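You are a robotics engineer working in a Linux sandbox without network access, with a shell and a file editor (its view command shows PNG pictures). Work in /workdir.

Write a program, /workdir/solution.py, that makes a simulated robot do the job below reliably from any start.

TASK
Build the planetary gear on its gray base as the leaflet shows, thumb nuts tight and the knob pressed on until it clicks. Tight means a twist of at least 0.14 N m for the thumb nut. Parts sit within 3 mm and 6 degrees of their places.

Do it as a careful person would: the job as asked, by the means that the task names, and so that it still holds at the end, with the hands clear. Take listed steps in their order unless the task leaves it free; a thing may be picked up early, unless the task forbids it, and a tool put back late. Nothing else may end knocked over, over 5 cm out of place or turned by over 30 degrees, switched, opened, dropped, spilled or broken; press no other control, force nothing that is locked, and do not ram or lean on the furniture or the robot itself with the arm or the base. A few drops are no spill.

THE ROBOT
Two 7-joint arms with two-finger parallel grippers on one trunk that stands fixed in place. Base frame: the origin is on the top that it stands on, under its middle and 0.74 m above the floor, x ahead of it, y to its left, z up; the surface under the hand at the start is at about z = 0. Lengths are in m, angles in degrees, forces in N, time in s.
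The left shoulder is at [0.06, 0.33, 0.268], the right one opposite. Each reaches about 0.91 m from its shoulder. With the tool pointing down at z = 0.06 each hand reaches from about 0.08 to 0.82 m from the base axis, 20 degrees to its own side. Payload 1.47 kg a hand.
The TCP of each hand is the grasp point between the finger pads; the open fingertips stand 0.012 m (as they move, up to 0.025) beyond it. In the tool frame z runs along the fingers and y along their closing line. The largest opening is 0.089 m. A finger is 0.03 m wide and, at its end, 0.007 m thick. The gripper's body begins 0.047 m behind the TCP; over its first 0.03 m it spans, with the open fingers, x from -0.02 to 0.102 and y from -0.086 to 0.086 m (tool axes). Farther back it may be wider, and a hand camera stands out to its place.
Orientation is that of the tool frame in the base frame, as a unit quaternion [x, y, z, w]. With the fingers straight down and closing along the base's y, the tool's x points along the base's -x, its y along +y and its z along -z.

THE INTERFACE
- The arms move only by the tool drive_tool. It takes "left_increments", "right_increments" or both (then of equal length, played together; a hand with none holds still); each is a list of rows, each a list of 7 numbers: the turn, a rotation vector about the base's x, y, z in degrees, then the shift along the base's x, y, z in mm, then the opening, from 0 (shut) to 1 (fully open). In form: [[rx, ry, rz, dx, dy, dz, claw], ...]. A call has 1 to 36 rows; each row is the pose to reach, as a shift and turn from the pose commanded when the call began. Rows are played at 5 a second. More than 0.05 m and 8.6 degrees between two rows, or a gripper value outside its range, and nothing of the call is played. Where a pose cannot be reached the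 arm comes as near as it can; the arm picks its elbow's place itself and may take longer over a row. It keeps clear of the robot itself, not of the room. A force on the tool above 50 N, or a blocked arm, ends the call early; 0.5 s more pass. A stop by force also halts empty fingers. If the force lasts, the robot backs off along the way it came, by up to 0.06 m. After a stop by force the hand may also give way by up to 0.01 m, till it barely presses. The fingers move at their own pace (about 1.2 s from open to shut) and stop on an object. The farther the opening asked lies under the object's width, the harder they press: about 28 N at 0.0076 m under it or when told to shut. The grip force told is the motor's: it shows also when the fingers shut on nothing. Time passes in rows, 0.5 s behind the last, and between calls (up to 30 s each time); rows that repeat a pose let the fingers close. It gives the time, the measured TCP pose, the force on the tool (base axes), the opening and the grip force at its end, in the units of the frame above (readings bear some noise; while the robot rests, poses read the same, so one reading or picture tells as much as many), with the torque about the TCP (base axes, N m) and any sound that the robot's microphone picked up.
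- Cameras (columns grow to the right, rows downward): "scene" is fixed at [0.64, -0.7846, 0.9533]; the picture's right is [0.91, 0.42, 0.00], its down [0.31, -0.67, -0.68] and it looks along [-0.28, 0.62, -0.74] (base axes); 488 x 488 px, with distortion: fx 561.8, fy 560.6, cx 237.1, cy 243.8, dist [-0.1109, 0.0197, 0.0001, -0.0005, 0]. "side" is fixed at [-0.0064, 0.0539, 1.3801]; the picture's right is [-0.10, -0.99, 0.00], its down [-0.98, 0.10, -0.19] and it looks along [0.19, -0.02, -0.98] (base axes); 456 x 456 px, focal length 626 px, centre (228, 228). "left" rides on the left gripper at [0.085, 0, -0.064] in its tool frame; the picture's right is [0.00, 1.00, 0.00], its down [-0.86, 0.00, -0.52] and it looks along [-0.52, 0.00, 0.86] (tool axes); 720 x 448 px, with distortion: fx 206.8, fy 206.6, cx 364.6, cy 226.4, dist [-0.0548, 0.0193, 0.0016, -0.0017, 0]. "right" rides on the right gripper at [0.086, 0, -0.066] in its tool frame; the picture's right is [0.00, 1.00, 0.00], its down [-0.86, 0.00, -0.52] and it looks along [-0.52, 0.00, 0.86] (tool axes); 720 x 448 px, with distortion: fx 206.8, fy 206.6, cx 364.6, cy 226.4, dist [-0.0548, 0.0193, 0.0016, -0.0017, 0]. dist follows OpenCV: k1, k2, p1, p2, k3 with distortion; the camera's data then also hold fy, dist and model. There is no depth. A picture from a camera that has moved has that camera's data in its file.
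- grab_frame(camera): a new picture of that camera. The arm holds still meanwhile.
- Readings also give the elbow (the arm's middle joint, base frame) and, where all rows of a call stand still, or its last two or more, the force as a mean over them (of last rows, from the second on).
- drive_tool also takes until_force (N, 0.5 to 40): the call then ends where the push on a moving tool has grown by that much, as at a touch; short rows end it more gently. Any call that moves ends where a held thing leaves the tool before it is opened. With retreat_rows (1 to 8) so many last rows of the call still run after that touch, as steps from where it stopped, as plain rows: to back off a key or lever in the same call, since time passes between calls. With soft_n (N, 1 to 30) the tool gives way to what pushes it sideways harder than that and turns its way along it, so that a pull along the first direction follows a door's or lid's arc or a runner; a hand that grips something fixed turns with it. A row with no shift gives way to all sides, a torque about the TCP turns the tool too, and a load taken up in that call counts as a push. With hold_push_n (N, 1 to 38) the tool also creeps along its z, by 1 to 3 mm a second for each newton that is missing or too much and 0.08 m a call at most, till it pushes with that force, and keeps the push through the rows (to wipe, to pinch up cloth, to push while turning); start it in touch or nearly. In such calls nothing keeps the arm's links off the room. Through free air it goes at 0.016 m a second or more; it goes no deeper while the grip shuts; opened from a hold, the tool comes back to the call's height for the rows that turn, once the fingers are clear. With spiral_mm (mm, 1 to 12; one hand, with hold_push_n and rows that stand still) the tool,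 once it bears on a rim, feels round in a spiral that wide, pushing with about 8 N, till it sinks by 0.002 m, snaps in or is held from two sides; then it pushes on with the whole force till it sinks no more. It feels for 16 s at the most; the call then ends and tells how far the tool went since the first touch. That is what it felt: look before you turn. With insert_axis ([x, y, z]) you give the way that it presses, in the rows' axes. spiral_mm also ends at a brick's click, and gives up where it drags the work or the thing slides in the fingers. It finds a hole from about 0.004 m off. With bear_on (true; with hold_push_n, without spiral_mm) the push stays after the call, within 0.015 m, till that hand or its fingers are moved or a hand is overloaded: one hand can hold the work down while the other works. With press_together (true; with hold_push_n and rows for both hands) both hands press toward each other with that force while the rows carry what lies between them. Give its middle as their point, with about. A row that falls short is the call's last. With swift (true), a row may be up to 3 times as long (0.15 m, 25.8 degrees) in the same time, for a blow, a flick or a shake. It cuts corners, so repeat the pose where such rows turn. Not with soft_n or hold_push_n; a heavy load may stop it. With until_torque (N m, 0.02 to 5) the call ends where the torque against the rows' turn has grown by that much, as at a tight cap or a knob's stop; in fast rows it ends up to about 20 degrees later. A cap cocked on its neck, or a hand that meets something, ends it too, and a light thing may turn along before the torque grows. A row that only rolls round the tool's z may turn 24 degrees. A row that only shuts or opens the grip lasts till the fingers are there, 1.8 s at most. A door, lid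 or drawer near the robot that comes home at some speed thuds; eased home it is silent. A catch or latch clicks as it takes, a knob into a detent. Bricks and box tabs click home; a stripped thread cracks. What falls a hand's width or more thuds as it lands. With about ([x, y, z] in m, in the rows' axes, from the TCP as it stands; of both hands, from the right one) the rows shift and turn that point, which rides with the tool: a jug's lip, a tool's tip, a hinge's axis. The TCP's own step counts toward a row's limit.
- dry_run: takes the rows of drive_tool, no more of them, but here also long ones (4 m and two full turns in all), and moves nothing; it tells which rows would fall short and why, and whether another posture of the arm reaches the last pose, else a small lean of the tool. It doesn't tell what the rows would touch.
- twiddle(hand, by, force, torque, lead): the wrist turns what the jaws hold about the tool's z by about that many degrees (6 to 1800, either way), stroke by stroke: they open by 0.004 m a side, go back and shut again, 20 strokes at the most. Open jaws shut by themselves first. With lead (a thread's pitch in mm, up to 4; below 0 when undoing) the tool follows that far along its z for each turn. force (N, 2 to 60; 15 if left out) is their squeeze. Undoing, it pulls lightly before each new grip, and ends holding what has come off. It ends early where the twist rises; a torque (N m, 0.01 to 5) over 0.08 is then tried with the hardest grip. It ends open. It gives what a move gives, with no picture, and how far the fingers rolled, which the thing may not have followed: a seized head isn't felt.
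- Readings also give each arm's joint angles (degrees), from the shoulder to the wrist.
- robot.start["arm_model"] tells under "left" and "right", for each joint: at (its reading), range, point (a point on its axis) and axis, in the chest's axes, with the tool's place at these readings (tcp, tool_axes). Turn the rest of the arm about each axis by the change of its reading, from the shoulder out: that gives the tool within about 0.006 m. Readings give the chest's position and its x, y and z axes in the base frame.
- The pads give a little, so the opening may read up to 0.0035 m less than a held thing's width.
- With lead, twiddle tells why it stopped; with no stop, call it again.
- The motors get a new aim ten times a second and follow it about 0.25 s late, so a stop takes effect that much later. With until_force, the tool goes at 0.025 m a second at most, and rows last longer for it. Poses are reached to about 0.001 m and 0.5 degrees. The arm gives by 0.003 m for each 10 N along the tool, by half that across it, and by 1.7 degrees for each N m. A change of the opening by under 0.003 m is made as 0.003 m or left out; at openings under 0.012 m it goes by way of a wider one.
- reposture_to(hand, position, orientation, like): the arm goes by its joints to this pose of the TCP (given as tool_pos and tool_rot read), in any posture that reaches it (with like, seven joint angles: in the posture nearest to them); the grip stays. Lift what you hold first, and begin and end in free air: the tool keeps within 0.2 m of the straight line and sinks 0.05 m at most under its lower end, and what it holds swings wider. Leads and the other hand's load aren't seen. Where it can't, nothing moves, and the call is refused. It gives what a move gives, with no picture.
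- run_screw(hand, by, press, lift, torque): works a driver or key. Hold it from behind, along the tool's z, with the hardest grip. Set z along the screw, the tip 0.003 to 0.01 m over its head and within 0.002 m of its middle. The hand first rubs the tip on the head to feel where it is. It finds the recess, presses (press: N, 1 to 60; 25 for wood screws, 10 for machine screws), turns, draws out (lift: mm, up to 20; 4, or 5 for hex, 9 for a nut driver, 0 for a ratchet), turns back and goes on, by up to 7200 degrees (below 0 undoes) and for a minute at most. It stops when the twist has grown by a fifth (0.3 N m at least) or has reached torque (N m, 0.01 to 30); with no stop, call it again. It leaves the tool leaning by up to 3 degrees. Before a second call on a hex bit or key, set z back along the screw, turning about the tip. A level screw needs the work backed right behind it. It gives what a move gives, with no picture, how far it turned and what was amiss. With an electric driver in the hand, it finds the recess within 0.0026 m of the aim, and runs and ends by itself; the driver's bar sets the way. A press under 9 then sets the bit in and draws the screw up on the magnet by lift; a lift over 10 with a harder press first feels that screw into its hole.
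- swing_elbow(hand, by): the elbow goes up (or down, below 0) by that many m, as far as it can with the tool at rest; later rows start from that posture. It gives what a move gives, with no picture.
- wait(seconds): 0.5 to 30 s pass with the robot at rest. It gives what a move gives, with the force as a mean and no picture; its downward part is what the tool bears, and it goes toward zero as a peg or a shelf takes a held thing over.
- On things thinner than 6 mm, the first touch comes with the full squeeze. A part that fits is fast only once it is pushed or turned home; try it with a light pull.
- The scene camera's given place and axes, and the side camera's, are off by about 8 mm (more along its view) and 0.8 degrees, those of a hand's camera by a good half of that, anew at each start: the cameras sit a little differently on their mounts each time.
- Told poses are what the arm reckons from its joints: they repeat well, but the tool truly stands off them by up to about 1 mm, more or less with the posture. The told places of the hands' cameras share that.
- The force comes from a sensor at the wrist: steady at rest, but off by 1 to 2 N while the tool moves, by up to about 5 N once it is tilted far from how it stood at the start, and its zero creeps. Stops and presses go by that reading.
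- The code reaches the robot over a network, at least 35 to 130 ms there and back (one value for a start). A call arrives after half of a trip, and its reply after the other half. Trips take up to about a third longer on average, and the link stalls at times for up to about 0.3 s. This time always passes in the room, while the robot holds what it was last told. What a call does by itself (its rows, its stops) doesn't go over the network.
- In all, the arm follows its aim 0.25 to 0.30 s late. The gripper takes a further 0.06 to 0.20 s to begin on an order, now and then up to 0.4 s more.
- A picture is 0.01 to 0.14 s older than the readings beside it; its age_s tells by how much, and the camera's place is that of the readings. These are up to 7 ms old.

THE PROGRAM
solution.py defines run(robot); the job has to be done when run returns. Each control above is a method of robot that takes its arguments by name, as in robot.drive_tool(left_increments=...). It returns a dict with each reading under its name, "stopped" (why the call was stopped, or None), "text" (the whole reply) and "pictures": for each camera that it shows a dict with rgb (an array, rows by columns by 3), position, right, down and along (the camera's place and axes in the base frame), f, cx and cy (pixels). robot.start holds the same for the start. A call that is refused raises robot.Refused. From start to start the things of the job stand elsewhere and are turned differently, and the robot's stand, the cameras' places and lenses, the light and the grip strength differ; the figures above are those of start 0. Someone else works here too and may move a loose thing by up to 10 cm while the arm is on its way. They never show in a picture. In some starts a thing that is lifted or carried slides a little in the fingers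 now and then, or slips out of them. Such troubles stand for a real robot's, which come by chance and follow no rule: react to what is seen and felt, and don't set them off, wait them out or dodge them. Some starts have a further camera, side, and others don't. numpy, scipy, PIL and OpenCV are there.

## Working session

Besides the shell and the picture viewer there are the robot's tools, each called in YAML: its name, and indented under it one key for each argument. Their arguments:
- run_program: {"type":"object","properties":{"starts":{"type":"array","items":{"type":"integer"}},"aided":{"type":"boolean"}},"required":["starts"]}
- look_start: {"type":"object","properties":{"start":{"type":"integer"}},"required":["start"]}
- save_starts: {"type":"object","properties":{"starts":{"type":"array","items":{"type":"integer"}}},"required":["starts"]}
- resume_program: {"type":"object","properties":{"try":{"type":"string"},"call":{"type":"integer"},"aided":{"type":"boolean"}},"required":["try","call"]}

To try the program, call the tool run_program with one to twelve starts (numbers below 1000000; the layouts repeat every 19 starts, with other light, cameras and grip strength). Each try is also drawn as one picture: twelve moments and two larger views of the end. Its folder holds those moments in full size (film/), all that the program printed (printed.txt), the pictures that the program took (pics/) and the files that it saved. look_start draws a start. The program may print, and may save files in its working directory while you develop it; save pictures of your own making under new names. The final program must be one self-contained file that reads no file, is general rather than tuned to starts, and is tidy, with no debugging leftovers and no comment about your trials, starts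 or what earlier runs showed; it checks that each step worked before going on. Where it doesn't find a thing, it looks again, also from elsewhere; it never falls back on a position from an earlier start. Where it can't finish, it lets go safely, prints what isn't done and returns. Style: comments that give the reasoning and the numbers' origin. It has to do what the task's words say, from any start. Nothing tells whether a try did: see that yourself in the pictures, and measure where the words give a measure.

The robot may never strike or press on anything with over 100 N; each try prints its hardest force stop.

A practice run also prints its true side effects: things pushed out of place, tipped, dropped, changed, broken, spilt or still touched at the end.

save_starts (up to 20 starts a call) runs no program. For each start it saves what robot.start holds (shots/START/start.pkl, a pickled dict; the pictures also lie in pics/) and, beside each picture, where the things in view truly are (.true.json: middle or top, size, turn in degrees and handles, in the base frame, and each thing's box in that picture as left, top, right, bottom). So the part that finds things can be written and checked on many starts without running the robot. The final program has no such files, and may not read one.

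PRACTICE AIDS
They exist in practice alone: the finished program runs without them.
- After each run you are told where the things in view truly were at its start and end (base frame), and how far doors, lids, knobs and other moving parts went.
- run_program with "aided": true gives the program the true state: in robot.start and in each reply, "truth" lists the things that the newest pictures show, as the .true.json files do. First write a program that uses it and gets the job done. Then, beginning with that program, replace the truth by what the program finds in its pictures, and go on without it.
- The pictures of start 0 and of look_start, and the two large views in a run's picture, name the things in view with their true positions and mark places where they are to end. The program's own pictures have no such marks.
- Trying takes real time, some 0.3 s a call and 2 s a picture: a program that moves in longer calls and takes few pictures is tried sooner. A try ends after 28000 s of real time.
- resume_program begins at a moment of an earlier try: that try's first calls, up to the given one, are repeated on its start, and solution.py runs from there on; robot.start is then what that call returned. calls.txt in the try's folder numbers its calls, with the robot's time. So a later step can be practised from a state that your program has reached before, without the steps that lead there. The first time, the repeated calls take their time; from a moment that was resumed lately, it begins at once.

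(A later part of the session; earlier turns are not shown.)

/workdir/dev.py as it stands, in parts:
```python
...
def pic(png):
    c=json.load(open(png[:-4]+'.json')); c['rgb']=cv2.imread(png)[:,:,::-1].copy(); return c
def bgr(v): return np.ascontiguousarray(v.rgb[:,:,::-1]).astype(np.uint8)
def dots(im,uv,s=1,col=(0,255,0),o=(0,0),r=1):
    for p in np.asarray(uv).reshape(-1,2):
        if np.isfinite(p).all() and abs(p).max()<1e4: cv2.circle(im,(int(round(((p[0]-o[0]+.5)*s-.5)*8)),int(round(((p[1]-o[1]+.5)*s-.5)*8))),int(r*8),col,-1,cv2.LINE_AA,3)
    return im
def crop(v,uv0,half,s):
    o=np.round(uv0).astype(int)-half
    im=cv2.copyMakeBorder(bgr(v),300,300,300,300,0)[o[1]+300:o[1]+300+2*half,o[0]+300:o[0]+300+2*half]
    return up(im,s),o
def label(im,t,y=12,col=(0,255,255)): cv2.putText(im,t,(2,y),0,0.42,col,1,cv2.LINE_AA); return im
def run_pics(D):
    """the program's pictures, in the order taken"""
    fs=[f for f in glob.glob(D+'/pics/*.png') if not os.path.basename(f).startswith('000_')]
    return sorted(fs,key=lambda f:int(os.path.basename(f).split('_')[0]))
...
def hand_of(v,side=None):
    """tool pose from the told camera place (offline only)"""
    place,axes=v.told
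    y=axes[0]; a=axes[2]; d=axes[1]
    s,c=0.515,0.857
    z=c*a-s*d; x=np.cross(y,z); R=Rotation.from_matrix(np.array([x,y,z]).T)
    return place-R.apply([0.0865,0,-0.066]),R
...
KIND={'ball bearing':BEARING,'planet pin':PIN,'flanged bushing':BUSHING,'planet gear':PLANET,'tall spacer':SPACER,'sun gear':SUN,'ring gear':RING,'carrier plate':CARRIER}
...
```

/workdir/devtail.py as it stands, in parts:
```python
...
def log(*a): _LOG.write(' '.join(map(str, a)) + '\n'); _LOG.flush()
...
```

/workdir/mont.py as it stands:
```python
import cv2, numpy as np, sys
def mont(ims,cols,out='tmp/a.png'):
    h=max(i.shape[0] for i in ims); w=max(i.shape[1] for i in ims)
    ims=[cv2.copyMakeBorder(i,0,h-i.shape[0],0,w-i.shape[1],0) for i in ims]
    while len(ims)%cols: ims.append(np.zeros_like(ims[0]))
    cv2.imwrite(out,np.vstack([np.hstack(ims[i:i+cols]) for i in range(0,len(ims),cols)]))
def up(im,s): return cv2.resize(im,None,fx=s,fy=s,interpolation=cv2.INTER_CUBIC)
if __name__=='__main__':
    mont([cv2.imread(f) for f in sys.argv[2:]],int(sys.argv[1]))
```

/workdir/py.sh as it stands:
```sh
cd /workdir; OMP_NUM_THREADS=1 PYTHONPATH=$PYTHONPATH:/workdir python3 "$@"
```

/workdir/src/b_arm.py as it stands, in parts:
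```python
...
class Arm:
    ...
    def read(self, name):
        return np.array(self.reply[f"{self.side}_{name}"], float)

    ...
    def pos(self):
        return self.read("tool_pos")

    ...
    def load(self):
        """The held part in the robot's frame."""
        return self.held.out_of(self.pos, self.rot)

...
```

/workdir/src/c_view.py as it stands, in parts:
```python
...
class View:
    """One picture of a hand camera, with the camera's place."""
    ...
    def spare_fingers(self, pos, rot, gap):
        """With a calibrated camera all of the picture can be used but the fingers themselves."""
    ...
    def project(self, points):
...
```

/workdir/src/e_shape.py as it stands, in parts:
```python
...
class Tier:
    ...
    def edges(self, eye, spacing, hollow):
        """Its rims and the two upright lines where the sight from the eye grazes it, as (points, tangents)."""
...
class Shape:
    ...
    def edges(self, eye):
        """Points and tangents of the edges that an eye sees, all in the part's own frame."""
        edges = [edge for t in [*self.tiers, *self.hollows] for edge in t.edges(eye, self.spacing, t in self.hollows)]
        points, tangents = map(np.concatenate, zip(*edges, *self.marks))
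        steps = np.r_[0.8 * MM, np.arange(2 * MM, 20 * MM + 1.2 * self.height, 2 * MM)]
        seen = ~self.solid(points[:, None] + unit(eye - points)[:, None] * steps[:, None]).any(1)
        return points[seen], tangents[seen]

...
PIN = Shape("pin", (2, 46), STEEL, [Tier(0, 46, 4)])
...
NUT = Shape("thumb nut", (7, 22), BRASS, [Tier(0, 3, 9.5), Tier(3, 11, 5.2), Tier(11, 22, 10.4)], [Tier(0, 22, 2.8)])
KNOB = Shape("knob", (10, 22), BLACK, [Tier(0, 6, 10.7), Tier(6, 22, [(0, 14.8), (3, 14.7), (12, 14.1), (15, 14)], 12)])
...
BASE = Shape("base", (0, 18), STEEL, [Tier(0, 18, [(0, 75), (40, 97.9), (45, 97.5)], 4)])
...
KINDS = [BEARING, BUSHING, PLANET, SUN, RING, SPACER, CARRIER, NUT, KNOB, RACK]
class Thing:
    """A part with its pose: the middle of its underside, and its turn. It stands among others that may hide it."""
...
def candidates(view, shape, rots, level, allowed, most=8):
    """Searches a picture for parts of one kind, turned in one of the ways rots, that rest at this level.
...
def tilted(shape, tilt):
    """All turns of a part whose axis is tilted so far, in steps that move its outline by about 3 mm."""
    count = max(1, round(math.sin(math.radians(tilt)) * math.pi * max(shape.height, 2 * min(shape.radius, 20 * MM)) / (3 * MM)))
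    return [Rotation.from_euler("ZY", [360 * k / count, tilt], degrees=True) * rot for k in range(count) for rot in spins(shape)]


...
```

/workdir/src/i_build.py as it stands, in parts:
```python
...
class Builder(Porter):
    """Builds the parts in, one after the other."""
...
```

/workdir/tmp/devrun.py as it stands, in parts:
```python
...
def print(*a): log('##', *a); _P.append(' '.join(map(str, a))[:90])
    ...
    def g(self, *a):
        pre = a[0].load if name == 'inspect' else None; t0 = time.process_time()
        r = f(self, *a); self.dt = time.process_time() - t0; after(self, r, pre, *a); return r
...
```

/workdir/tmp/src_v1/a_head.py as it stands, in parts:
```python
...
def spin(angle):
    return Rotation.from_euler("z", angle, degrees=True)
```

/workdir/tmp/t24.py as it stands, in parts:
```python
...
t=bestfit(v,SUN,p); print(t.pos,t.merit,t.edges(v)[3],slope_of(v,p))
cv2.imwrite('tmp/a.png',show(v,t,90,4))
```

```bash
cd /workdir && sed -n '93,137p' runs/032_start47/log.txt | grep -v 'pic#' | sed -E 's/ T\[[^]]*\]//; s/STOP the force.*as was as/STOP/; s/hold_push_n.*/spiral/' | cut -c1-130; grep -n '#H pin' runs/032_start47/log.txt | tail -n +9 | cut -c1-130
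```

```text
#F pin pin[432 163]0 pin[432 203]0 pin[431 243]0
  80 driv l 135 [316.5 379.5 140.1] y-179.5 F[-0.1 -0.1 -0.2] g27.5   
  81 repo l 138 [431.5 163.4 139.9] y150.8 F[-0.3 0.0 -0.2] g27.5   
  83 driv l 142 [432.3 163.0 92.4] y150.3 F[0.0 -0.1 -0.3] g21.6   
  85 driv l 145 [431.2 163.1 47.6] y150.3 F[-0.1 0.0 -0.2] g21.6 {'until_force': 5}  
  86 driv l 146 [431.2 163.2 47.4] y150.3 F[0.1 0.3 -0.2] g8.0   
  87 driv l 148 [431.1 162.7 67.6] y150.3 F[-0.1 0.0 -0.5] g8.0   
  88 driv l 150 [431.2 163.0 159.9] y150.3 F[0.0 0.0 -0.4] g8.0   
  89 repo l 152 [348.0 378.5 160.1] y-90.0 F[-0.1 0.0 -0.3] g8.0   
  90 driv l 154 [348.2 378.3 88.9] y-90.2 F[-0.3 0.0 -0.4] g8.0   
#H pin pic 36 [-0.0 -0.0 1.1] m0.24 [0.0 0.0 3.9] m0.36 took [0.0 0.0 3.9] TRUE [-0.5 0.8 0.5] yaw 0 tilt 0
#B 0.6 m0.65 True
  92 driv l 156 [348.6 378.2 58.9] y-90.2 F[-0.2 0.4 0.3] g8.0 {'until_force': 4}  
  93 driv l 157 [348.6 378.8 58.3] y-89.6 F[-0.9 0.7 0.9] g8.0 {'until_force': 8} STOP 
#H pin pic 37 [0.0 0.0 -0.2] m0.16 [0.1 0.0 -2.3] m0.42 took [0.0 0.0 0.0] TRUE [0.1 0.2 -3.8] yaw 0 tilt 0
  95 driv l 161 [348.1 379.2 47.4] y-89.6 F[-0.2 -0.3 0.9] g8.0 {'spiral
#H pin pic 38 [-0.1 -0.0 0.3] m0.09 [-0.0 0.0 7.5] m0.27 took [-0.0 0.0 7.5] TRUE [-0.5 0.8 -3.9] yaw 0 tilt 1
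  97 driv l 162 [348.0 379.1 50.4] y-89.6 F[0.1 -0.2 -0.5] g8.0   
  98 driv l 163 [348.7 379.1 49.3] y-90.0 F[-0.6 2.6 -0.5] g8.0   
  99 driv l 164 [348.5 379.1 47.3] y-90.0 F[-0.4 0.9 0.5] g8.0 {'until_force': 8} STOP 
#H pin pic 39 [-0.0 -0.0 0.1] m0.24 [-0.0 -0.0 0.1] m0.24 took [0.0 0.0 0.0] TRUE [0.2 0.9 -11.3] yaw 0 tilt 1
 101 driv l 169 [348.3 380.5 47.2] y-90.5 F[-0.5 0.0 0.0] g8.0 {'spiral
#H pin pic 40 [-0.0 0.0 -0.6] m0.17 [-0.0 0.0 -4.9] m0.19 took [0.0 0.0 0.0] TRUE [0.3 0.6 -11.2] yaw 0 tilt 2
 103 driv l 170 [348.0 380.4 50.0] y-90.5 F[-0.2 0.0 -0.6] g8.0   
 104 driv l 172 [348.5 379.5 49.6] y-89.7 F[-0.7 5.4 -0.5] g8.0   
 105 driv l 173 [348.4 379.4 47.3] y-89.8 F[-0.3 2.9 0.3] g8.0 {'until_force': 8} STOP 
#H pin pic 41 [-0.0 -0.0 0.3] m0.22 [-0.0 0.0 -4.0] m0.24 took [0.0 0.0 0.0] TRUE [0.3 0.6 -11.3] yaw 0 tilt 0
 107 driv l 190 [348.6 380.1 45.7] y-89.7 F[-3.9 10.3 7.9] g8.0 {'spiral
#H pin pic 42 [-0.0 -0.0 0.6] m0.23 [-0.0 0.0 -3.6] m0.26 took [0.0 0.0 0.0] TRUE [0.1 0.0 -9.7] yaw 0 tilt 0
 109 driv l 192 [348.3 375.6 62.4] y-90.0 F[-0.1 -0.1 -0.4] g7.7   
 110 driv l 194 [347.9 375.8 155.9] y-90.0 F[-0.2 0.1 -0.2] g7.7   
 111 repo l 197 [380.4 -139.6 160.1] y120.0 F[0.1 0.0 -0.2] g7.7   
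 112 driv l 200 [379.8 -140.3 60.3] y119.9 F[-0.2 0.1 -0.3] g7.7   
 113 driv l 203 [380.1 -140.2 40.3] y120.0 F[-0.1 0.1 0.4] g7.7 {'until_force': 2} STOP 
 114 driv l 204 [380.1 -140.3 40.3] y120.0 F[-0.1 0.1 -0.1] g14.7   
 115 driv l 205 [380.4 -140.0 85.4] y120.0 F[-0.2 0.0 -0.2] g14.7   
174:#H pin pic 52 [0.2 -0.0 -0.5] m0.44 [0.2 0.0 -0.3] m0.44 took [0.0 0.0 0.0] TRUE [-0.3 3.3 0.4] yaw 0 tilt 0
177:#H pin pic 53 [-0.2 -0.0 0.1] m0.32 [-0.2 0.0 6.7] m0.32 took [0.0 0.0 0.0] TRUE [0.3 3.0 0.4] yaw 0 tilt 0
195:#H pin pic 57 [-0.0 0.0 0.9] m0.12 [0.1 -0.1 -30.3] m0.18 took [0.0 0.0 0.0] TRUE [0.1 -0.2 0.4] yaw 0 tilt 0
200:#H pin pic 58 [0.0 -0.1 0.7] m0.15 [0.0 -0.1 2.5] m0.28 took [0.0 -0.1 2.5] TRUE [-0.3 0.1 -0.2] yaw 0 tilt 0
203:#H pin pic 59 [0.0 -0.0 -0.6] m0.07 [-0.0 0.0 5.9] m0.17 took [0.0 0.0 0.0] TRUE [-0.1 0.4 -2.4] yaw 0 tilt 2
208:#H pin pic 60 [-0.0 0.0 -0.8] m0.09 [0.0 0.0 6.9] m0.20 took [0.0 0.0 6.9] TRUE [-0.7 0.2 -2.1] yaw 0 tilt 0
211:#H pin pic 61 [0.0 0.0 0.0] m0.26 [0.0 0.0 -0.0] m0.26 took [0.0 0.0 0.0] TRUE [-0.4 0.3 -9.1] yaw 0 tilt 1
216:#H pin pic 62 [0.0 0.0 -0.1] m0.17 [-0.0 0.0 -0.2] m0.17 took [0.0 0.0 0.0] TRUE [-0.6 0.3 -9.2] yaw 0 tilt 0
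219:#H pin pic 63 [-0.0 -0.0 0.7] m0.07 [-0.0 -0.0 -1.5] m0.18 took [0.0 0.0 0.0] TRUE [-0.5 -0.8 -8.6] yaw 0 tilt 2
240:#H pin pic 66 [-0.0 0.0 0.9] m0.18 [0.0 0.0 -30.4] m0.21 took [0.0 0.0 0.0] TRUE [0.8 0.8 0.5] yaw 0 tilt 0
245:#H pin pic 67 [0.1 -0.2 1.9] m0.36 [0.1 -0.2 1.9] m0.36 took [0.0 0.0 0.0] TRUE [-0.1 1.1 0.7] yaw 0 tilt 0
248:#H pin pic 68 [-0.0 0.0 0.0] m0.05 [0.0 -0.0 8.3] m0.11 took [0.0 0.0 0.0] TRUE [0.5 0.3 0.5] yaw 0 tilt 0
266:#H pin pic 72 [0.0 0.0 0.3] m0.08 [0.0 -0.0 -30.7] m0.18 took [0.0 0.0 0.0] TRUE [-0.2 -0.0 0.3] yaw 0 tilt 0
271:#H pin pic 73 [-0.0 0.0 1.0] m0.17 [-0.0 -0.0 1.7] m0.20 took [0.0 0.0 0.0] TRUE [-0.8 0.4 0.2] yaw 0 tilt 1
274:#H pin pic 74 [-0.0 0.0 0.7] m0.10 [-0.0 -0.0 5.0] m0.26 took [-0.0 -0.0 5.0] TRUE [-0.6 0.7 0.4] yaw 0 tilt 1
279:#H pin pic 75 [0.0 0.0 -0.5] m0.15 [0.0 0.1 -0.5] m0.15 took [0.0 0.0 0.0] TRUE [-0.8 0.5 -4.9] yaw 0 tilt 1
282:#H pin pic 76 [0.0 0.0 -0.0] m0.23 [-0.0 0.0 -0.1] m0.22 took [0.0 0.0 0.0] TRUE [-0.8 0.5 -4.7] yaw 0 tilt 1
287:#H pin pic 77 [-0.0 -0.0 -0.1] m0.14 [0.0 0.0 -0.5] m0.15 took [0.0 0.0 0.0] TRUE [-0.8 0.1 -4.7] yaw 0 tilt 1
290:#H pin pic 78 [-0.0 0.0 0.2] m0.21 [-0.0 0.0 0.2] m0.22 took [0.0 0.0 0.0] TRUE [-0.7 0.4 -4.4] yaw 0 tilt 0
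311:#H pin pic 81 [-0.1 -0.2 -0.0] m0.26 [-0.1 -0.3 1.2] m0.42 took [0.0 0.0 0.0] TRUE [-0.7 0.5 -0.0] yaw 0 tilt 0
316:#H pin pic 82 [-0.0 -0.1 0.6] m0.39 [-0.1 -0.1 1.3] m0.42 took [0.0 0.0 0.0] TRUE [0.0 0.0 0.8] yaw 0 tilt 1
319:#H pin pic 83 [-0.0 -0.0 -0.1] m0.10 [0.0 -0.1 1.3] m0.25 took [0.0 0.0 0.0] TRUE [-0.5 0.7 0.3] yaw 0 tilt 0
```

```bash
cd /workdir && cat >> dev.py <<'E'
class Run:
    """a dev run: views with the fingers spared, and the log's lines"""
    def __init__(s,D):
        s.D=D; s.fs=run_pics(D); s.L=open(D+'/log.txt').read().split('\n'); s.cal=pickle.load(open(D+'/cal.pkl','rb'))
        s.gaps={}; g={'l':0.089,'r':0.089}
        for l in s.L:
            m=re.match(r'\s*\d+ \w+ ([lr]) .* g([\d.]+)',l)
            if m: g[m[1]]=float(m[2])/1000
            m=re.match(r'\s*\d+ pic#(\d+) (\w)',l)
            if m: s.gaps[int(m[1])]=g[m[2]]
    def view(s,n):
        f=s.fs[n-1]; side='left' if 'left' in os.path.basename(f) else 'right'
        v=View(pic(f),s.cal[side][0]); v.hand=hand_of(v); v.spare_fingers(*v.hand,s.gaps[n]); v.side=side; return v
E
cat > tmp/t25.py <<'E'
import os,sys; os.chdir('/workdir'); sys.path.insert(0,'.')
from dev import *
r=Run('runs/032_start47'); ims=[]
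for n in (36,37,38,57,60,72,74,81):
    v=r.view(n); p,R=v.hand
    t=Thing(PIN,p+R.apply([0,0,0.042]),spin(0))
    im,o=crop(v,v.project(p+R.apply([0,0,0.015])),40,4); im2=im.copy(); dots(im2,t.edges(v)[1],4,(0,255,0),o,0.8)
    ims.append(label(np.vstack([im,im2]),str(n)))
cv2.imwrite('tmp/a.png',np.vstack([np.hstack(ims[:4]),np.hstack(ims[4:])]))
E
sh py.sh tmp/t25.py
```

```text
(no output)
```

View /workdir/tmp/a.png

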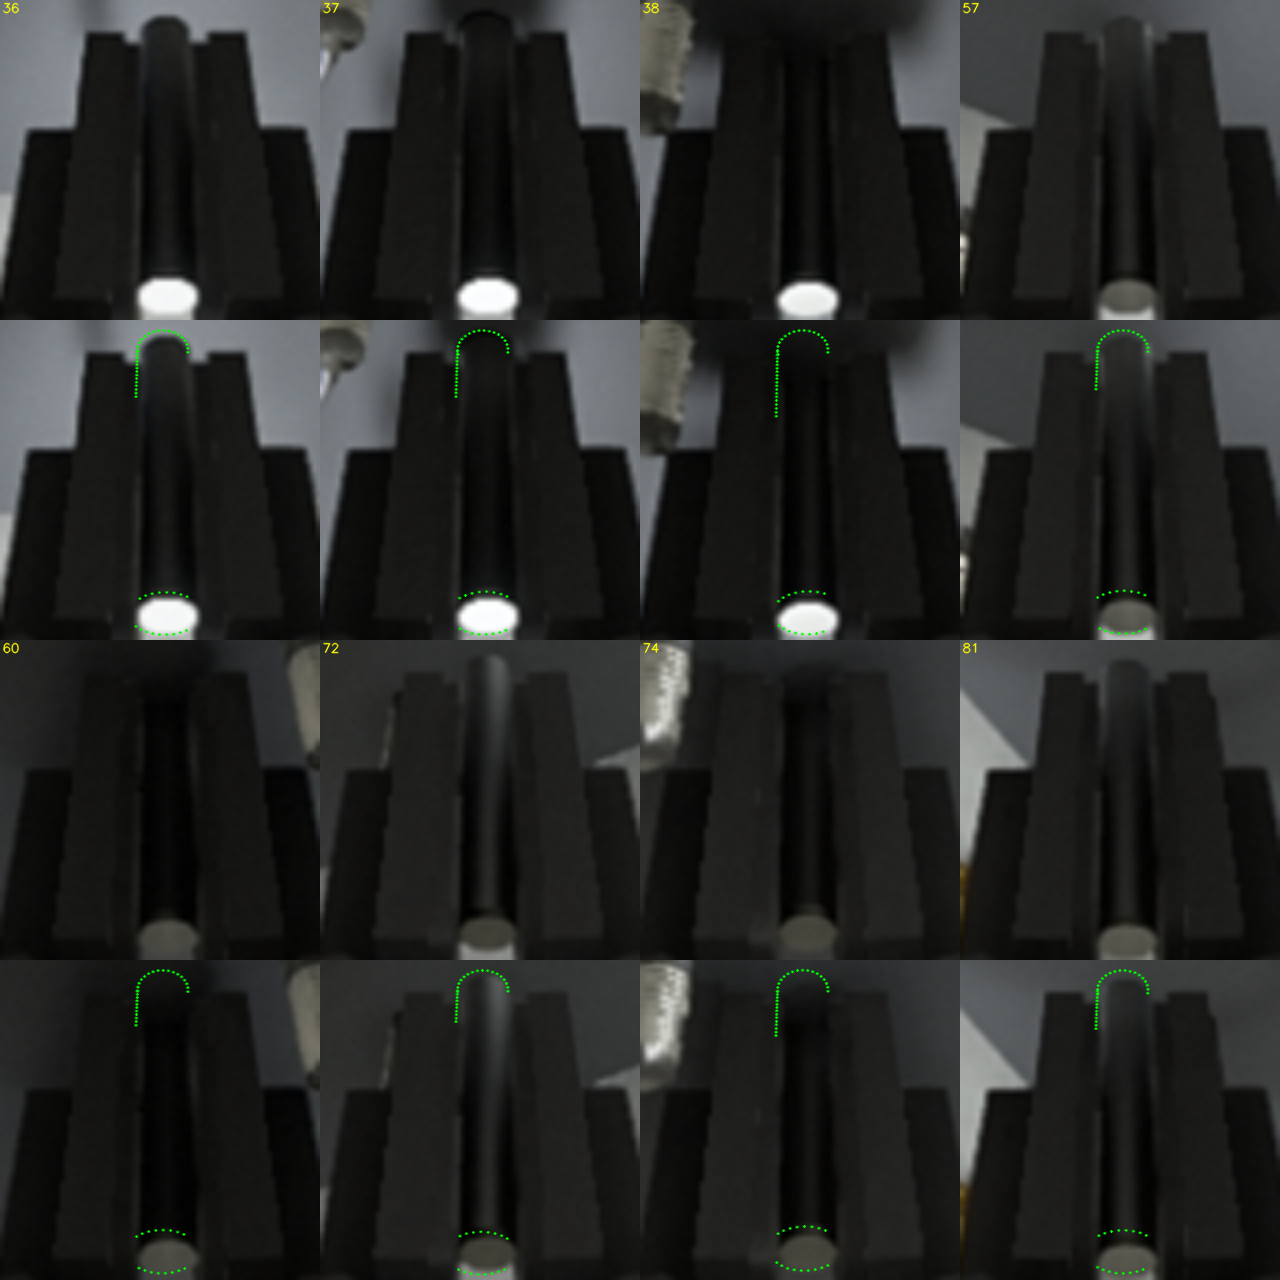

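```bash
cd /workdir && grep -h -B4 "spiral_mm" runs/03[02]_*/log.txt | grep -E "spiral_mm|#H" | sed -E "s/ T\[[^]]*\]//; s/\{'hold_push_n': 8, 'spiral_mm'://; s/, 'insert_axis.*-1\]\}//; s/pic [0-9]+ .*TRUE/TRUE/" | paste - - | cut -c1-250 | head -50
```

```text
#H pin TRUE [-0.2 -0.6 0.3] yaw 0 tilt 1	  97 driv l 162 [348.6 80.4 46.5] y90.4 F[-0.1 -0.8 1.9] g8.1  2 STOP it sank and bears again, or is held from two sides [('the left tool went since the first touch', [-0.0008, 0.0002, -0.0121])]
#H pin TRUE [-0.9 -0.5 -0.3] yaw 0 tilt 0	 117 driv l 204 [299.5 109.6 45.8] y-148.8 F[-3.3 2.9 9.1] g7.5  2  [('the left tool went since the first touch', [0.0, -0.0001, -0.0023])]
#H bush TRUE [-0.0 0.3 0.5] yaw 0 tilt 5	 154 driv l 263 [349.5 80.8 47.7] y120.7 F[-0.2 -0.1 1.2] g11.6  2 STOP it sank and bears again, or is held from two sides [('the left tool went since the first touch', [-0.0021, 0.0023, -0.0338])]
#H plan TRUE [-1.3 -1.0 1.1] yaw -1 tilt 4	 236 driv l 399 [348.7 80.1 58.0] y-122.0 F[-0.6 -0.1 0.9] g19.2  2 STOP it sank and bears again, or is held from two sides [('the left tool went since the first touch', [-0.0016, 0.0002, -0.0067])]
#H plan TRUE [-1.7 0.3 0.5] yaw 2 tilt 2	 274 driv r 476 [298.7 51.7 57.7] y158.9 F[-1.2 0.7 5.3] g18.9  2  [('the right tool went since the first touch', [0.0006, -0.0001, -0.0023])]
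#H sun  TRUE [-1.4 -0.8 0.4] yaw -0 tilt 0	 324 driv l 590 [315.3 78.7 74.0] y-150.5 F[-7.4 0.6 7.5] g7.5  2  [('the left tool went since the first touch', [-0.001, -0.0016, -0.0035])]
#H sun  TRUE [-2.3 -1.8 1.7] yaw 0 tilt 5	 330 driv l 600 [319.0 82.3 67.7] y-149.0 F[-0.8 -0.7 0.1] g7.5  3 STOP it sank and bears again, or is held from two sides [('the left tool went since the first touch', [0.0026, 0.0024, -0.0075])]
#H spac TRUE [-0.6 -0.5 -0.2] yaw 0 tilt 0	 383 driv l 703 [334.3 112.6 61.0] y-150.3 F[-0.3 5.7 6.0] g12.7  2  [('the left tool went since the first touch', [-0.0002, -0.0003, -0.0001])]
#H bear TRUE [-1.0 0.0 -1.9] yaw 0 tilt 3	  75 driv l 131 [316.3 379.4 43.8] y-179.5 F[-0.6 1.0 0.8] g21.1  2 STOP it sank and bears again, or is held from two sides [('the left tool went since the first touch', [-0.0001, -0.0003, -0.0043])]
#H pin TRUE [0.1 0.2 -3.8] yaw 0 tilt 0	  95 driv l 161 [348.1 379.2 47.4] y-89.6 F[-0.2 -0.3 0.9] g8.0  2 STOP it sank and bears again, or is held from two sides [('the left tool went since the first touch', [-0.0006, 0.0002, -0.0106])]
#H pin TRUE [0.2 0.9 -11.3] yaw 0 tilt 1	 101 driv l 169 [348.3 380.5 47.2] y-90.5 F[-0.5 0.0 0.0] g8.0  3 STOP it sank and bears again, or is held from two sides [('the left tool went since the first touch', [-0.0002, 0.0014, -0.0003])]
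#H pin TRUE [0.3 0.6 -11.3] yaw 0 tilt 0	 107 driv l 190 [348.6 380.1 45.7] y-89.7 F[-3.9 10.3 7.9] g8.0  4  [('the left tool went since the first touch', [-0.0002, 0.0005, -0.0011])]
#H pin TRUE [-0.3 3.3 0.4] yaw 0 tilt 0	 146 driv l 258 [348.7 377.3 47.6] y-90.0 F[-0.5 0.3 0.9] g8.0  2 STOP it sank and bears again, or is held from two sides [('the left tool went since the first touch', [-0.0006, -0.0012, -0.011])]
#H pin TRUE [-0.3 0.1 -0.2] yaw 0 tilt 0	 166 driv l 292 [299.3 410.0 47.7] y-150.0 F[-1.8 0.0 1.1] g7.7  2 STOP it sank and bears again, or is held from two sides [('the left tool went since the first touch', [0.0008, 0.0011, -0.0001])]
#H pin TRUE [-0.7 0.2 -2.1] yaw 0 tilt 0	 172 driv l 300 [298.2 409.8 47.6] y-150.1 F[0.3 -1.3 0.0] g7.7  3 STOP it sank and bears again, or is held from two sides [('the left tool went since the first touch', [-0.0006, 0.0008, 0.0001])]
#H pin TRUE [-0.6 0.3 -9.2] yaw 0 tilt 0	 178 driv l 321 [299.7 410.2 47.1] y-149.0 F[-9.3 4.2 7.9] g8.0  4  [('the left tool went since the first touch', [0.0011, 0.0013, -0.0005])]
#H pin TRUE [-0.1 1.1 0.7] yaw 0 tilt 0	 202 driv l 359 [297.4 408.8 48.0] y-134.3 F[-0.2 0.3 0.6] g7.7  2 STOP it sank and bears again, or is held from two sides [('the left tool went since the first touch', [-0.0007, 0.0006, -0.0107])]
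#H pin TRUE [-0.8 0.4 0.2] yaw 0 tilt 1	 222 driv l 386 [298.2 350.6 47.9] y150.8 F[0.0 -0.2 0.6] g7.7  2 STOP it sank and bears again, or is held from two sides [('the left tool went since the first touch', [-0.0007, 0.0013, -0.0112])]
#H pin TRUE [-0.8 0.5 -4.9] yaw 0 tilt 1	 228 driv l 394 [298.5 350.8 48.0] y150.2 F[0.0 -1.0 0.6] g7.7  3 STOP it sank and bears again, or is held from two sides [('the left tool went since the first touch', [-0.0003, 0.001, 0.0001])]
#H pin TRUE [-0.8 0.1 -4.7] yaw 0 tilt 1	 234 driv l 402 [298.4 350.8 47.7] y150.1 F[0.0 -0.7 0.2] g7.7  4 STOP it sank and bears again, or is held from two sides [('the left tool went since the first touch', [-0.0007, 0.0009, 0.0])]
#H pin TRUE [0.0 0.0 0.8] yaw 0 tilt 1	 258 driv l 442 [297.7 351.0 47.0] y-29.5 F[0.6 0.0 0.5] g8.0  2 STOP it sank and bears again, or is held from two sides [('the left tool went since the first touch', [-0.001, 0.0008, -0.0107])]
#H bush TRUE [2.8 0.4 0.8] yaw 0 tilt 4	 312 driv l 541 [298.3 348.6 81.3] y179.4 F[0.2 1.0 7.2] g12.0  2  [('the left tool went since the first touch', [-0.0021, -0.0004, -0.0004])]
#H bush TRUE [1.9 0.4 1.0] yaw 0 tilt 7	 318 driv l 562 [301.6 351.3 81.2] y179.3 F[-0.7 -0.7 8.6] g12.0  3  [('the left tool went since the first touch', [0.0012, 0.0025, -0.0003])]
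#H bush TRUE [2.1 0.1 0.8] yaw 0 tilt 5	 324 driv l 575 [296.2 351.6 47.6] y-179.0 F[-0.8 -1.9 -0.5] g11.5  4 STOP it sank and bears again, or is held from two sides [('the left tool went since the first touch', [-0.0016, 0.0018, -0.0013])]
#H plan TRUE [-1.1 -1.1 0.4] yaw -1 tilt 9	 344 driv l 620 [348.4 381.9 58.5] y-109.7 F[1.6 -1.2 5.7] g19.2  2  [('the left tool went since the first touch', [-0.0006, 0.0033, -0.0069])]
#H plan TRUE [-0.5 -0.6 0.9] yaw -1 tilt 1	 379 driv l 703 [297.5 407.9 59.3] y-110.7 F[0.4 2.3 6.1] g18.9  2  [('the left tool went since the first touch', [-0.0004, -0.0004, -0.0016])]
#H plan TRUE [-0.3 0.3 0.1] yaw 10 tilt 7	 414 driv l 782 [297.0 350.9 58.8] y-49.2 F[0.4 -0.4 6.5] g18.9  2  [('the left tool went since the first touch', [-0.0012, 0.0018, -0.006])]
#H bear TRUE [0.9 0.4 0.1] yaw 0 tilt 1	  78 driv l 138 [313.6 179.5 42.9] y120.6 F[0.1 0.6 -0.1] g21.2  2 STOP it sank and bears again, or is held from two sides [('the left tool went since the first touch', [-0.0003, -0.0003, -0.0024])]
#H pin TRUE [0.6 -1.5 -0.0] yaw 0 tilt 0	  98 driv l 165 [347.4 180.5 47.7] y89.8 F[0.2 -0.7 0.2] g8.1  2 STOP it sank and bears again, or is held from two sides [('the left tool went since the first touch', [-0.0006, 0.0006, -0.0111])]
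#H pin TRUE [0.7 -0.7 -8.8] yaw 0 tilt 2	 104 driv l 177 [348.0 182.6 46.1] y89.5 F[-0.2 -1.5 0.3] g7.5  3 STOP it sank and bears again, or is held from two sides [('the left tool went since the first touch', [0.0002, 0.0024, -0.0014])]
#H pin TRUE [0.4 -0.8 -6.8] yaw 0 tilt 1	 110 driv l 198 [347.5 179.8 42.6] y89.4 F[1.2 2.7 8.1] g7.5  4  [('the left tool went since the first touch', [-0.0002, -0.0007, -0.0029])]
#H pin TRUE [0.2 -0.6 -4.8] yaw 0 tilt 1	 130 driv l 230 [298.4 210.9 47.7] y-150.0 F[0.6 -0.4 0.7] g8.1  2 STOP it sank and bears again, or is held from two sides [('the left tool went since the first touch', [0.0013, 0.0022, -0.0122])]
#H pin TRUE [-0.3 0.5 -0.3] yaw 0 tilt 1	 150 driv l 260 [298.0 150.4 46.6] y150.1 F[-0.2 -0.9 1.2] g8.1  2 STOP it sank and bears again, or is held from two sides [('the left tool went since the first touch', [0.0012, 0.0012, -0.0122])]
#H bush TRUE [0.8 -0.6 -0.1] yaw 0 tilt 0	 204 driv l 344 [296.1 150.0 74.1] y150.0 F[0.7 0.2 -0.3] g11.6  2 STOP it sank and bears again, or is held from two sides [('the left tool went since the first touch', [-0.0014, 0.001, -0.0092])]
#H plan TRUE [-1.7 -0.0 -2.8] yaw -0 tilt 1	 244 driv l 409 [298.8 209.7 59.9] y-167.9 F[-0.1 0.3 1.3] g20.0  2 STOP it sank and bears again, or is held from two sides [('the left tool went since the first touch', [0.0021, 0.0011, -0.0166])]
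#H plan TRUE [-1.1 -0.3 -1.5] yaw 1 tilt 3	 250 driv l 424 [299.4 209.1 56.9] y-166.1 F[-1.0 0.6 1.4] g19.7  3 STOP it sank and bears again, or is held from two sides [('the left tool went since the first touch', [0.0018, 0.0004, -0.0028])]
#H spac TRUE [-1.3 -0.0 -2.4] yaw 0 tilt 2	 336 driv r 578 [334.5 213.1 61.2] y-165.5 F[1.4 -2.2 9.4] g12.8  2  [('the right tool went since the first touch', [-0.0004, 0.0, -0.0002])]
#H spac TRUE [-0.2 -0.6 -0.4] yaw 0 tilt 1	 357 driv l 612 [277.0 180.1 60.4] y150.5 F[-0.1 0.0 0.8] g13.9  2 STOP it sank and bears again, or is held from two sides [('the left tool went since the first touch', [0.0013, 0.0012, -0.0232])]
#H spac TRUE [1.4 -1.2 0.6] yaw 0 tilt 0	 377 driv l 640 [332.8 147.9 60.2] y150.2 F[-0.1 -0.1 1.2] g12.8  2 STOP it sank and bears again, or is held from two sides [('the left tool went since the first touch', [-0.0003, 0.0012, -0.0237])]
#H thum pic 148 [-0.2 -0.2 -0.5] m0.43 [-0.2 -0.2 -0.5] m0.44 took [0.0 0.0 0.0] 	 522 driv l 977 [276.0 179.8 95.8] y150.2 F[0.7 -0.3 0.6] g20.9  2 STOP it sank and bears again, or is held from two sides [('the left tool went since the first touch',
#H thum pic 158 [-0.2 -0.3 -0.8] m0.37 [-0.5 -0.8 -0.8] m0.48 took [0.0 0.0 0.0] 	 555 driv l 1175 [332.6 146.4 95.6] y151.1 F[0.2 -0.2 0.2] g20.9  2 STOP it sank and bears again, or is held from two sides [('the left tool went since the first touch'
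#H knob pic 168 [0.0 0.1 0.3] m0.21 [-0.0 -0.0 2.2] m0.33 took [0.0 0.0 0.0] 	 588 driv l 1383 [314.8 178.8 103.4] y150.0 F[0.4 -0.3 1.0] g29.3  2 STOP it sank and bears again, or is held from two sides [('the left tool went since the first touch', [
#H pin TRUE [2.5 2.0 0.1] yaw 0 tilt 0	 114 driv l 192 [295.4 208.0 47.9] y-149.7 F[0.3 -0.1 1.0] g8.0  2 STOP it sank and bears again, or is held from two sides [('the left tool went since the first touch', [-0.0023, -0.0015, -0.0121])]
#H spac TRUE [1.1 0.7 1.1] yaw 0 tilt 6	 287 driv l 482 [331.7 211.7 60.2] y-149.6 F[0.6 0.1 0.9] g12.8  2 STOP it sank and bears again, or is held from two sides [('the left tool went since the first touch', [-0.001, -0.0009, -0.013])]
#H spac TRUE [0.8 -1.0 0.2] yaw 0 tilt 0	 307 driv l 526 [275.8 181.0 60.7] y148.4 F[-0.7 -1.4 5.3] g12.8  2  [('the left tool went since the first touch', [-0.0005, 0.0003, -0.0001])]
#H spac TRUE [1.9 -1.0 -0.1] yaw 0 tilt 1	 327 driv l 555 [331.3 148.8 59.3] y150.2 F[0.6 -0.7 0.4] g12.8  2 STOP it sank and bears again, or is held from two sides [('the left tool went since the first touch', [-0.0015, 0.0008, -0.0244])]
#H bear TRUE [0.1 -0.5 0.5] yaw 0 tilt 2	  78 driv l 144 [315.3 180.0 43.5] y119.9 F[-0.7 -0.2 0.9] g21.1  2 STOP it sank and bears again, or is held from two sides [('the left tool went since the first touch', [-0.0006, -0.0001, -0.0028])]
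#H pin TRUE [-0.1 -2.4 0.5] yaw 0 tilt 0	  98 driv l 176 [348.6 182.4 47.4] y90.4 F[-0.4 -0.1 1.6] g8.2  2 STOP it sank and bears again, or is held from two sides [('the left tool went since the first touch', [-0.0007, 0.0008, -0.011])]
#H pin TRUE [0.5 0.1 -0.2] yaw 0 tilt 0	 118 driv l 206 [297.9 209.8 47.3] y-148.9 F[0.5 -0.8 1.1] g8.2  2 STOP it sank and bears again, or is held from two sides [('the left tool went since the first touch', [-0.0009, -0.0003, -0.0118])]
#H pin TRUE [-0.1 -0.6 0.5] yaw 0 tilt 0	 138 driv l 246 [297.9 149.3 46.9] y149.6 F[-0.1 1.1 0.9] g7.5  2 STOP it sank and bears again, or is held from two sides [('the left tool went since the first touch', [-0.0008, -0.0017, -0.0011])]
```

```bash
cd /workdir && cat >> dev.py <<'E'
SH={s.name:s for s in KINDS+[PIN]}
def load_search(f):
    """(cell, arm, shape, xy, views, true things) of a saved search"""
    d=pickle.load(open(f,'rb')); r=Run(os.path.dirname(f))
    class R: start=pickle.load(open('/workdir/shots/0/start.pkl','rb'))
    c=Builder(R)
    for arm in c.arms: m,p,y=r.cal[arm.side]; arm.mount=m; arm.base=Thing(BASE,p,spin(y))
    arm=c.left if d['side']=='left' else c.right; arm.base=Thing(BASE,d['base'][0],spin(d['base'][1])); c.base=c.left.base.pos[:2]
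    c.things=[Thing(SH[n],p,Rotation.from_quat(q)) for n,p,q in d['things']]; c.seated=[Thing(SH[n],p,Rotation.from_quat(q)) for n,p,q in d['seated']]
    V=[r.view(n) for n in range(d['pic']-d['n']+1,d['pic']+1)]; sh=SH[d['shape']]
    T=[t for t in d['truth'] or [] if KIND.get(t['name'],NUT if 'nut' in t['name'] else KNOB) is sh]
    return c,arm,sh,d['xy'],V,T
E
cat > tmp/t26.py <<'E'
import os,sys; os.chdir('/workdir'); sys.path.insert(0,'.')
from dev import *
import cProfile,pstats
c,arm,sh,xy,V,T=load_search('runs/032_start47/search141.pkl'); print(T)
v=V[0]; ok=lambda p: np.linalg.norm(p[:,:2]-xy,axis=1)<0.14
pr=cProfile.Profile(); pr.enable()
for tilt in (38,107): candidates(v,sh,tilted(sh,tilt),0.0,ok,6)
pr.disable(); pstats.Stats(pr).sort_stats('tottime').print_stats(9)
c,arm,sh,xy,V,T=load_search('runs/032_start47/search145.pkl'); print(T)
cv2.imwrite('tmp/a.png',np.vstack([np.hstack([bgr(v) for v in V[:2]]),np.hstack([bgr(v) for v in V[2:]])]))
E
sh py.sh tmp/t26.py | cut -c1-260
```

```text
[{'name': 'sun gear', 'centre': [0.358, -0.034, 0.027], 'size': [0.034, 0.034, 0.064], 'yaw': -6.0, 'tilt': 38, 'foot_top_z': [-0.013, 0.067]}]
         288405 function calls (288389 primitive calls) in 28.379 seconds

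   Ordered by: internal time
   List reduced from 161 to 9 due to restriction <9>

   ncalls  tottime  percall  cumtime  percall filename:lineno(function)
     1565   13.445    0.009   14.267    0.009 built:299(project)
        2    3.367    1.683   28.368   14.184 built:721(candidates)
     5363    3.330    0.001    3.330    0.001 {method 'reduce' of 'numpy.ufunc' objects}
      525    1.669    0.003    1.669    0.003 {method 'argsort' of 'numpy.ndarray' objects}
     1557    1.170    0.001    1.170    0.001 {remap}
      525    1.089    0.002   17.018    0.032 built:329(normals)
      525    0.675    0.001    1.570    0.003 built:335(agreement)
      515    0.669    0.001    1.887    0.004 built:324(painted)


[{'name': 'sun gear', 'centre': [0.358, -0.034, 0.027], 'size': [0.034, 0.034, 0.064], 'yaw': -6.0, 'tilt': 38, 'foot_top_z': [-0.013, 0.067]}]
```

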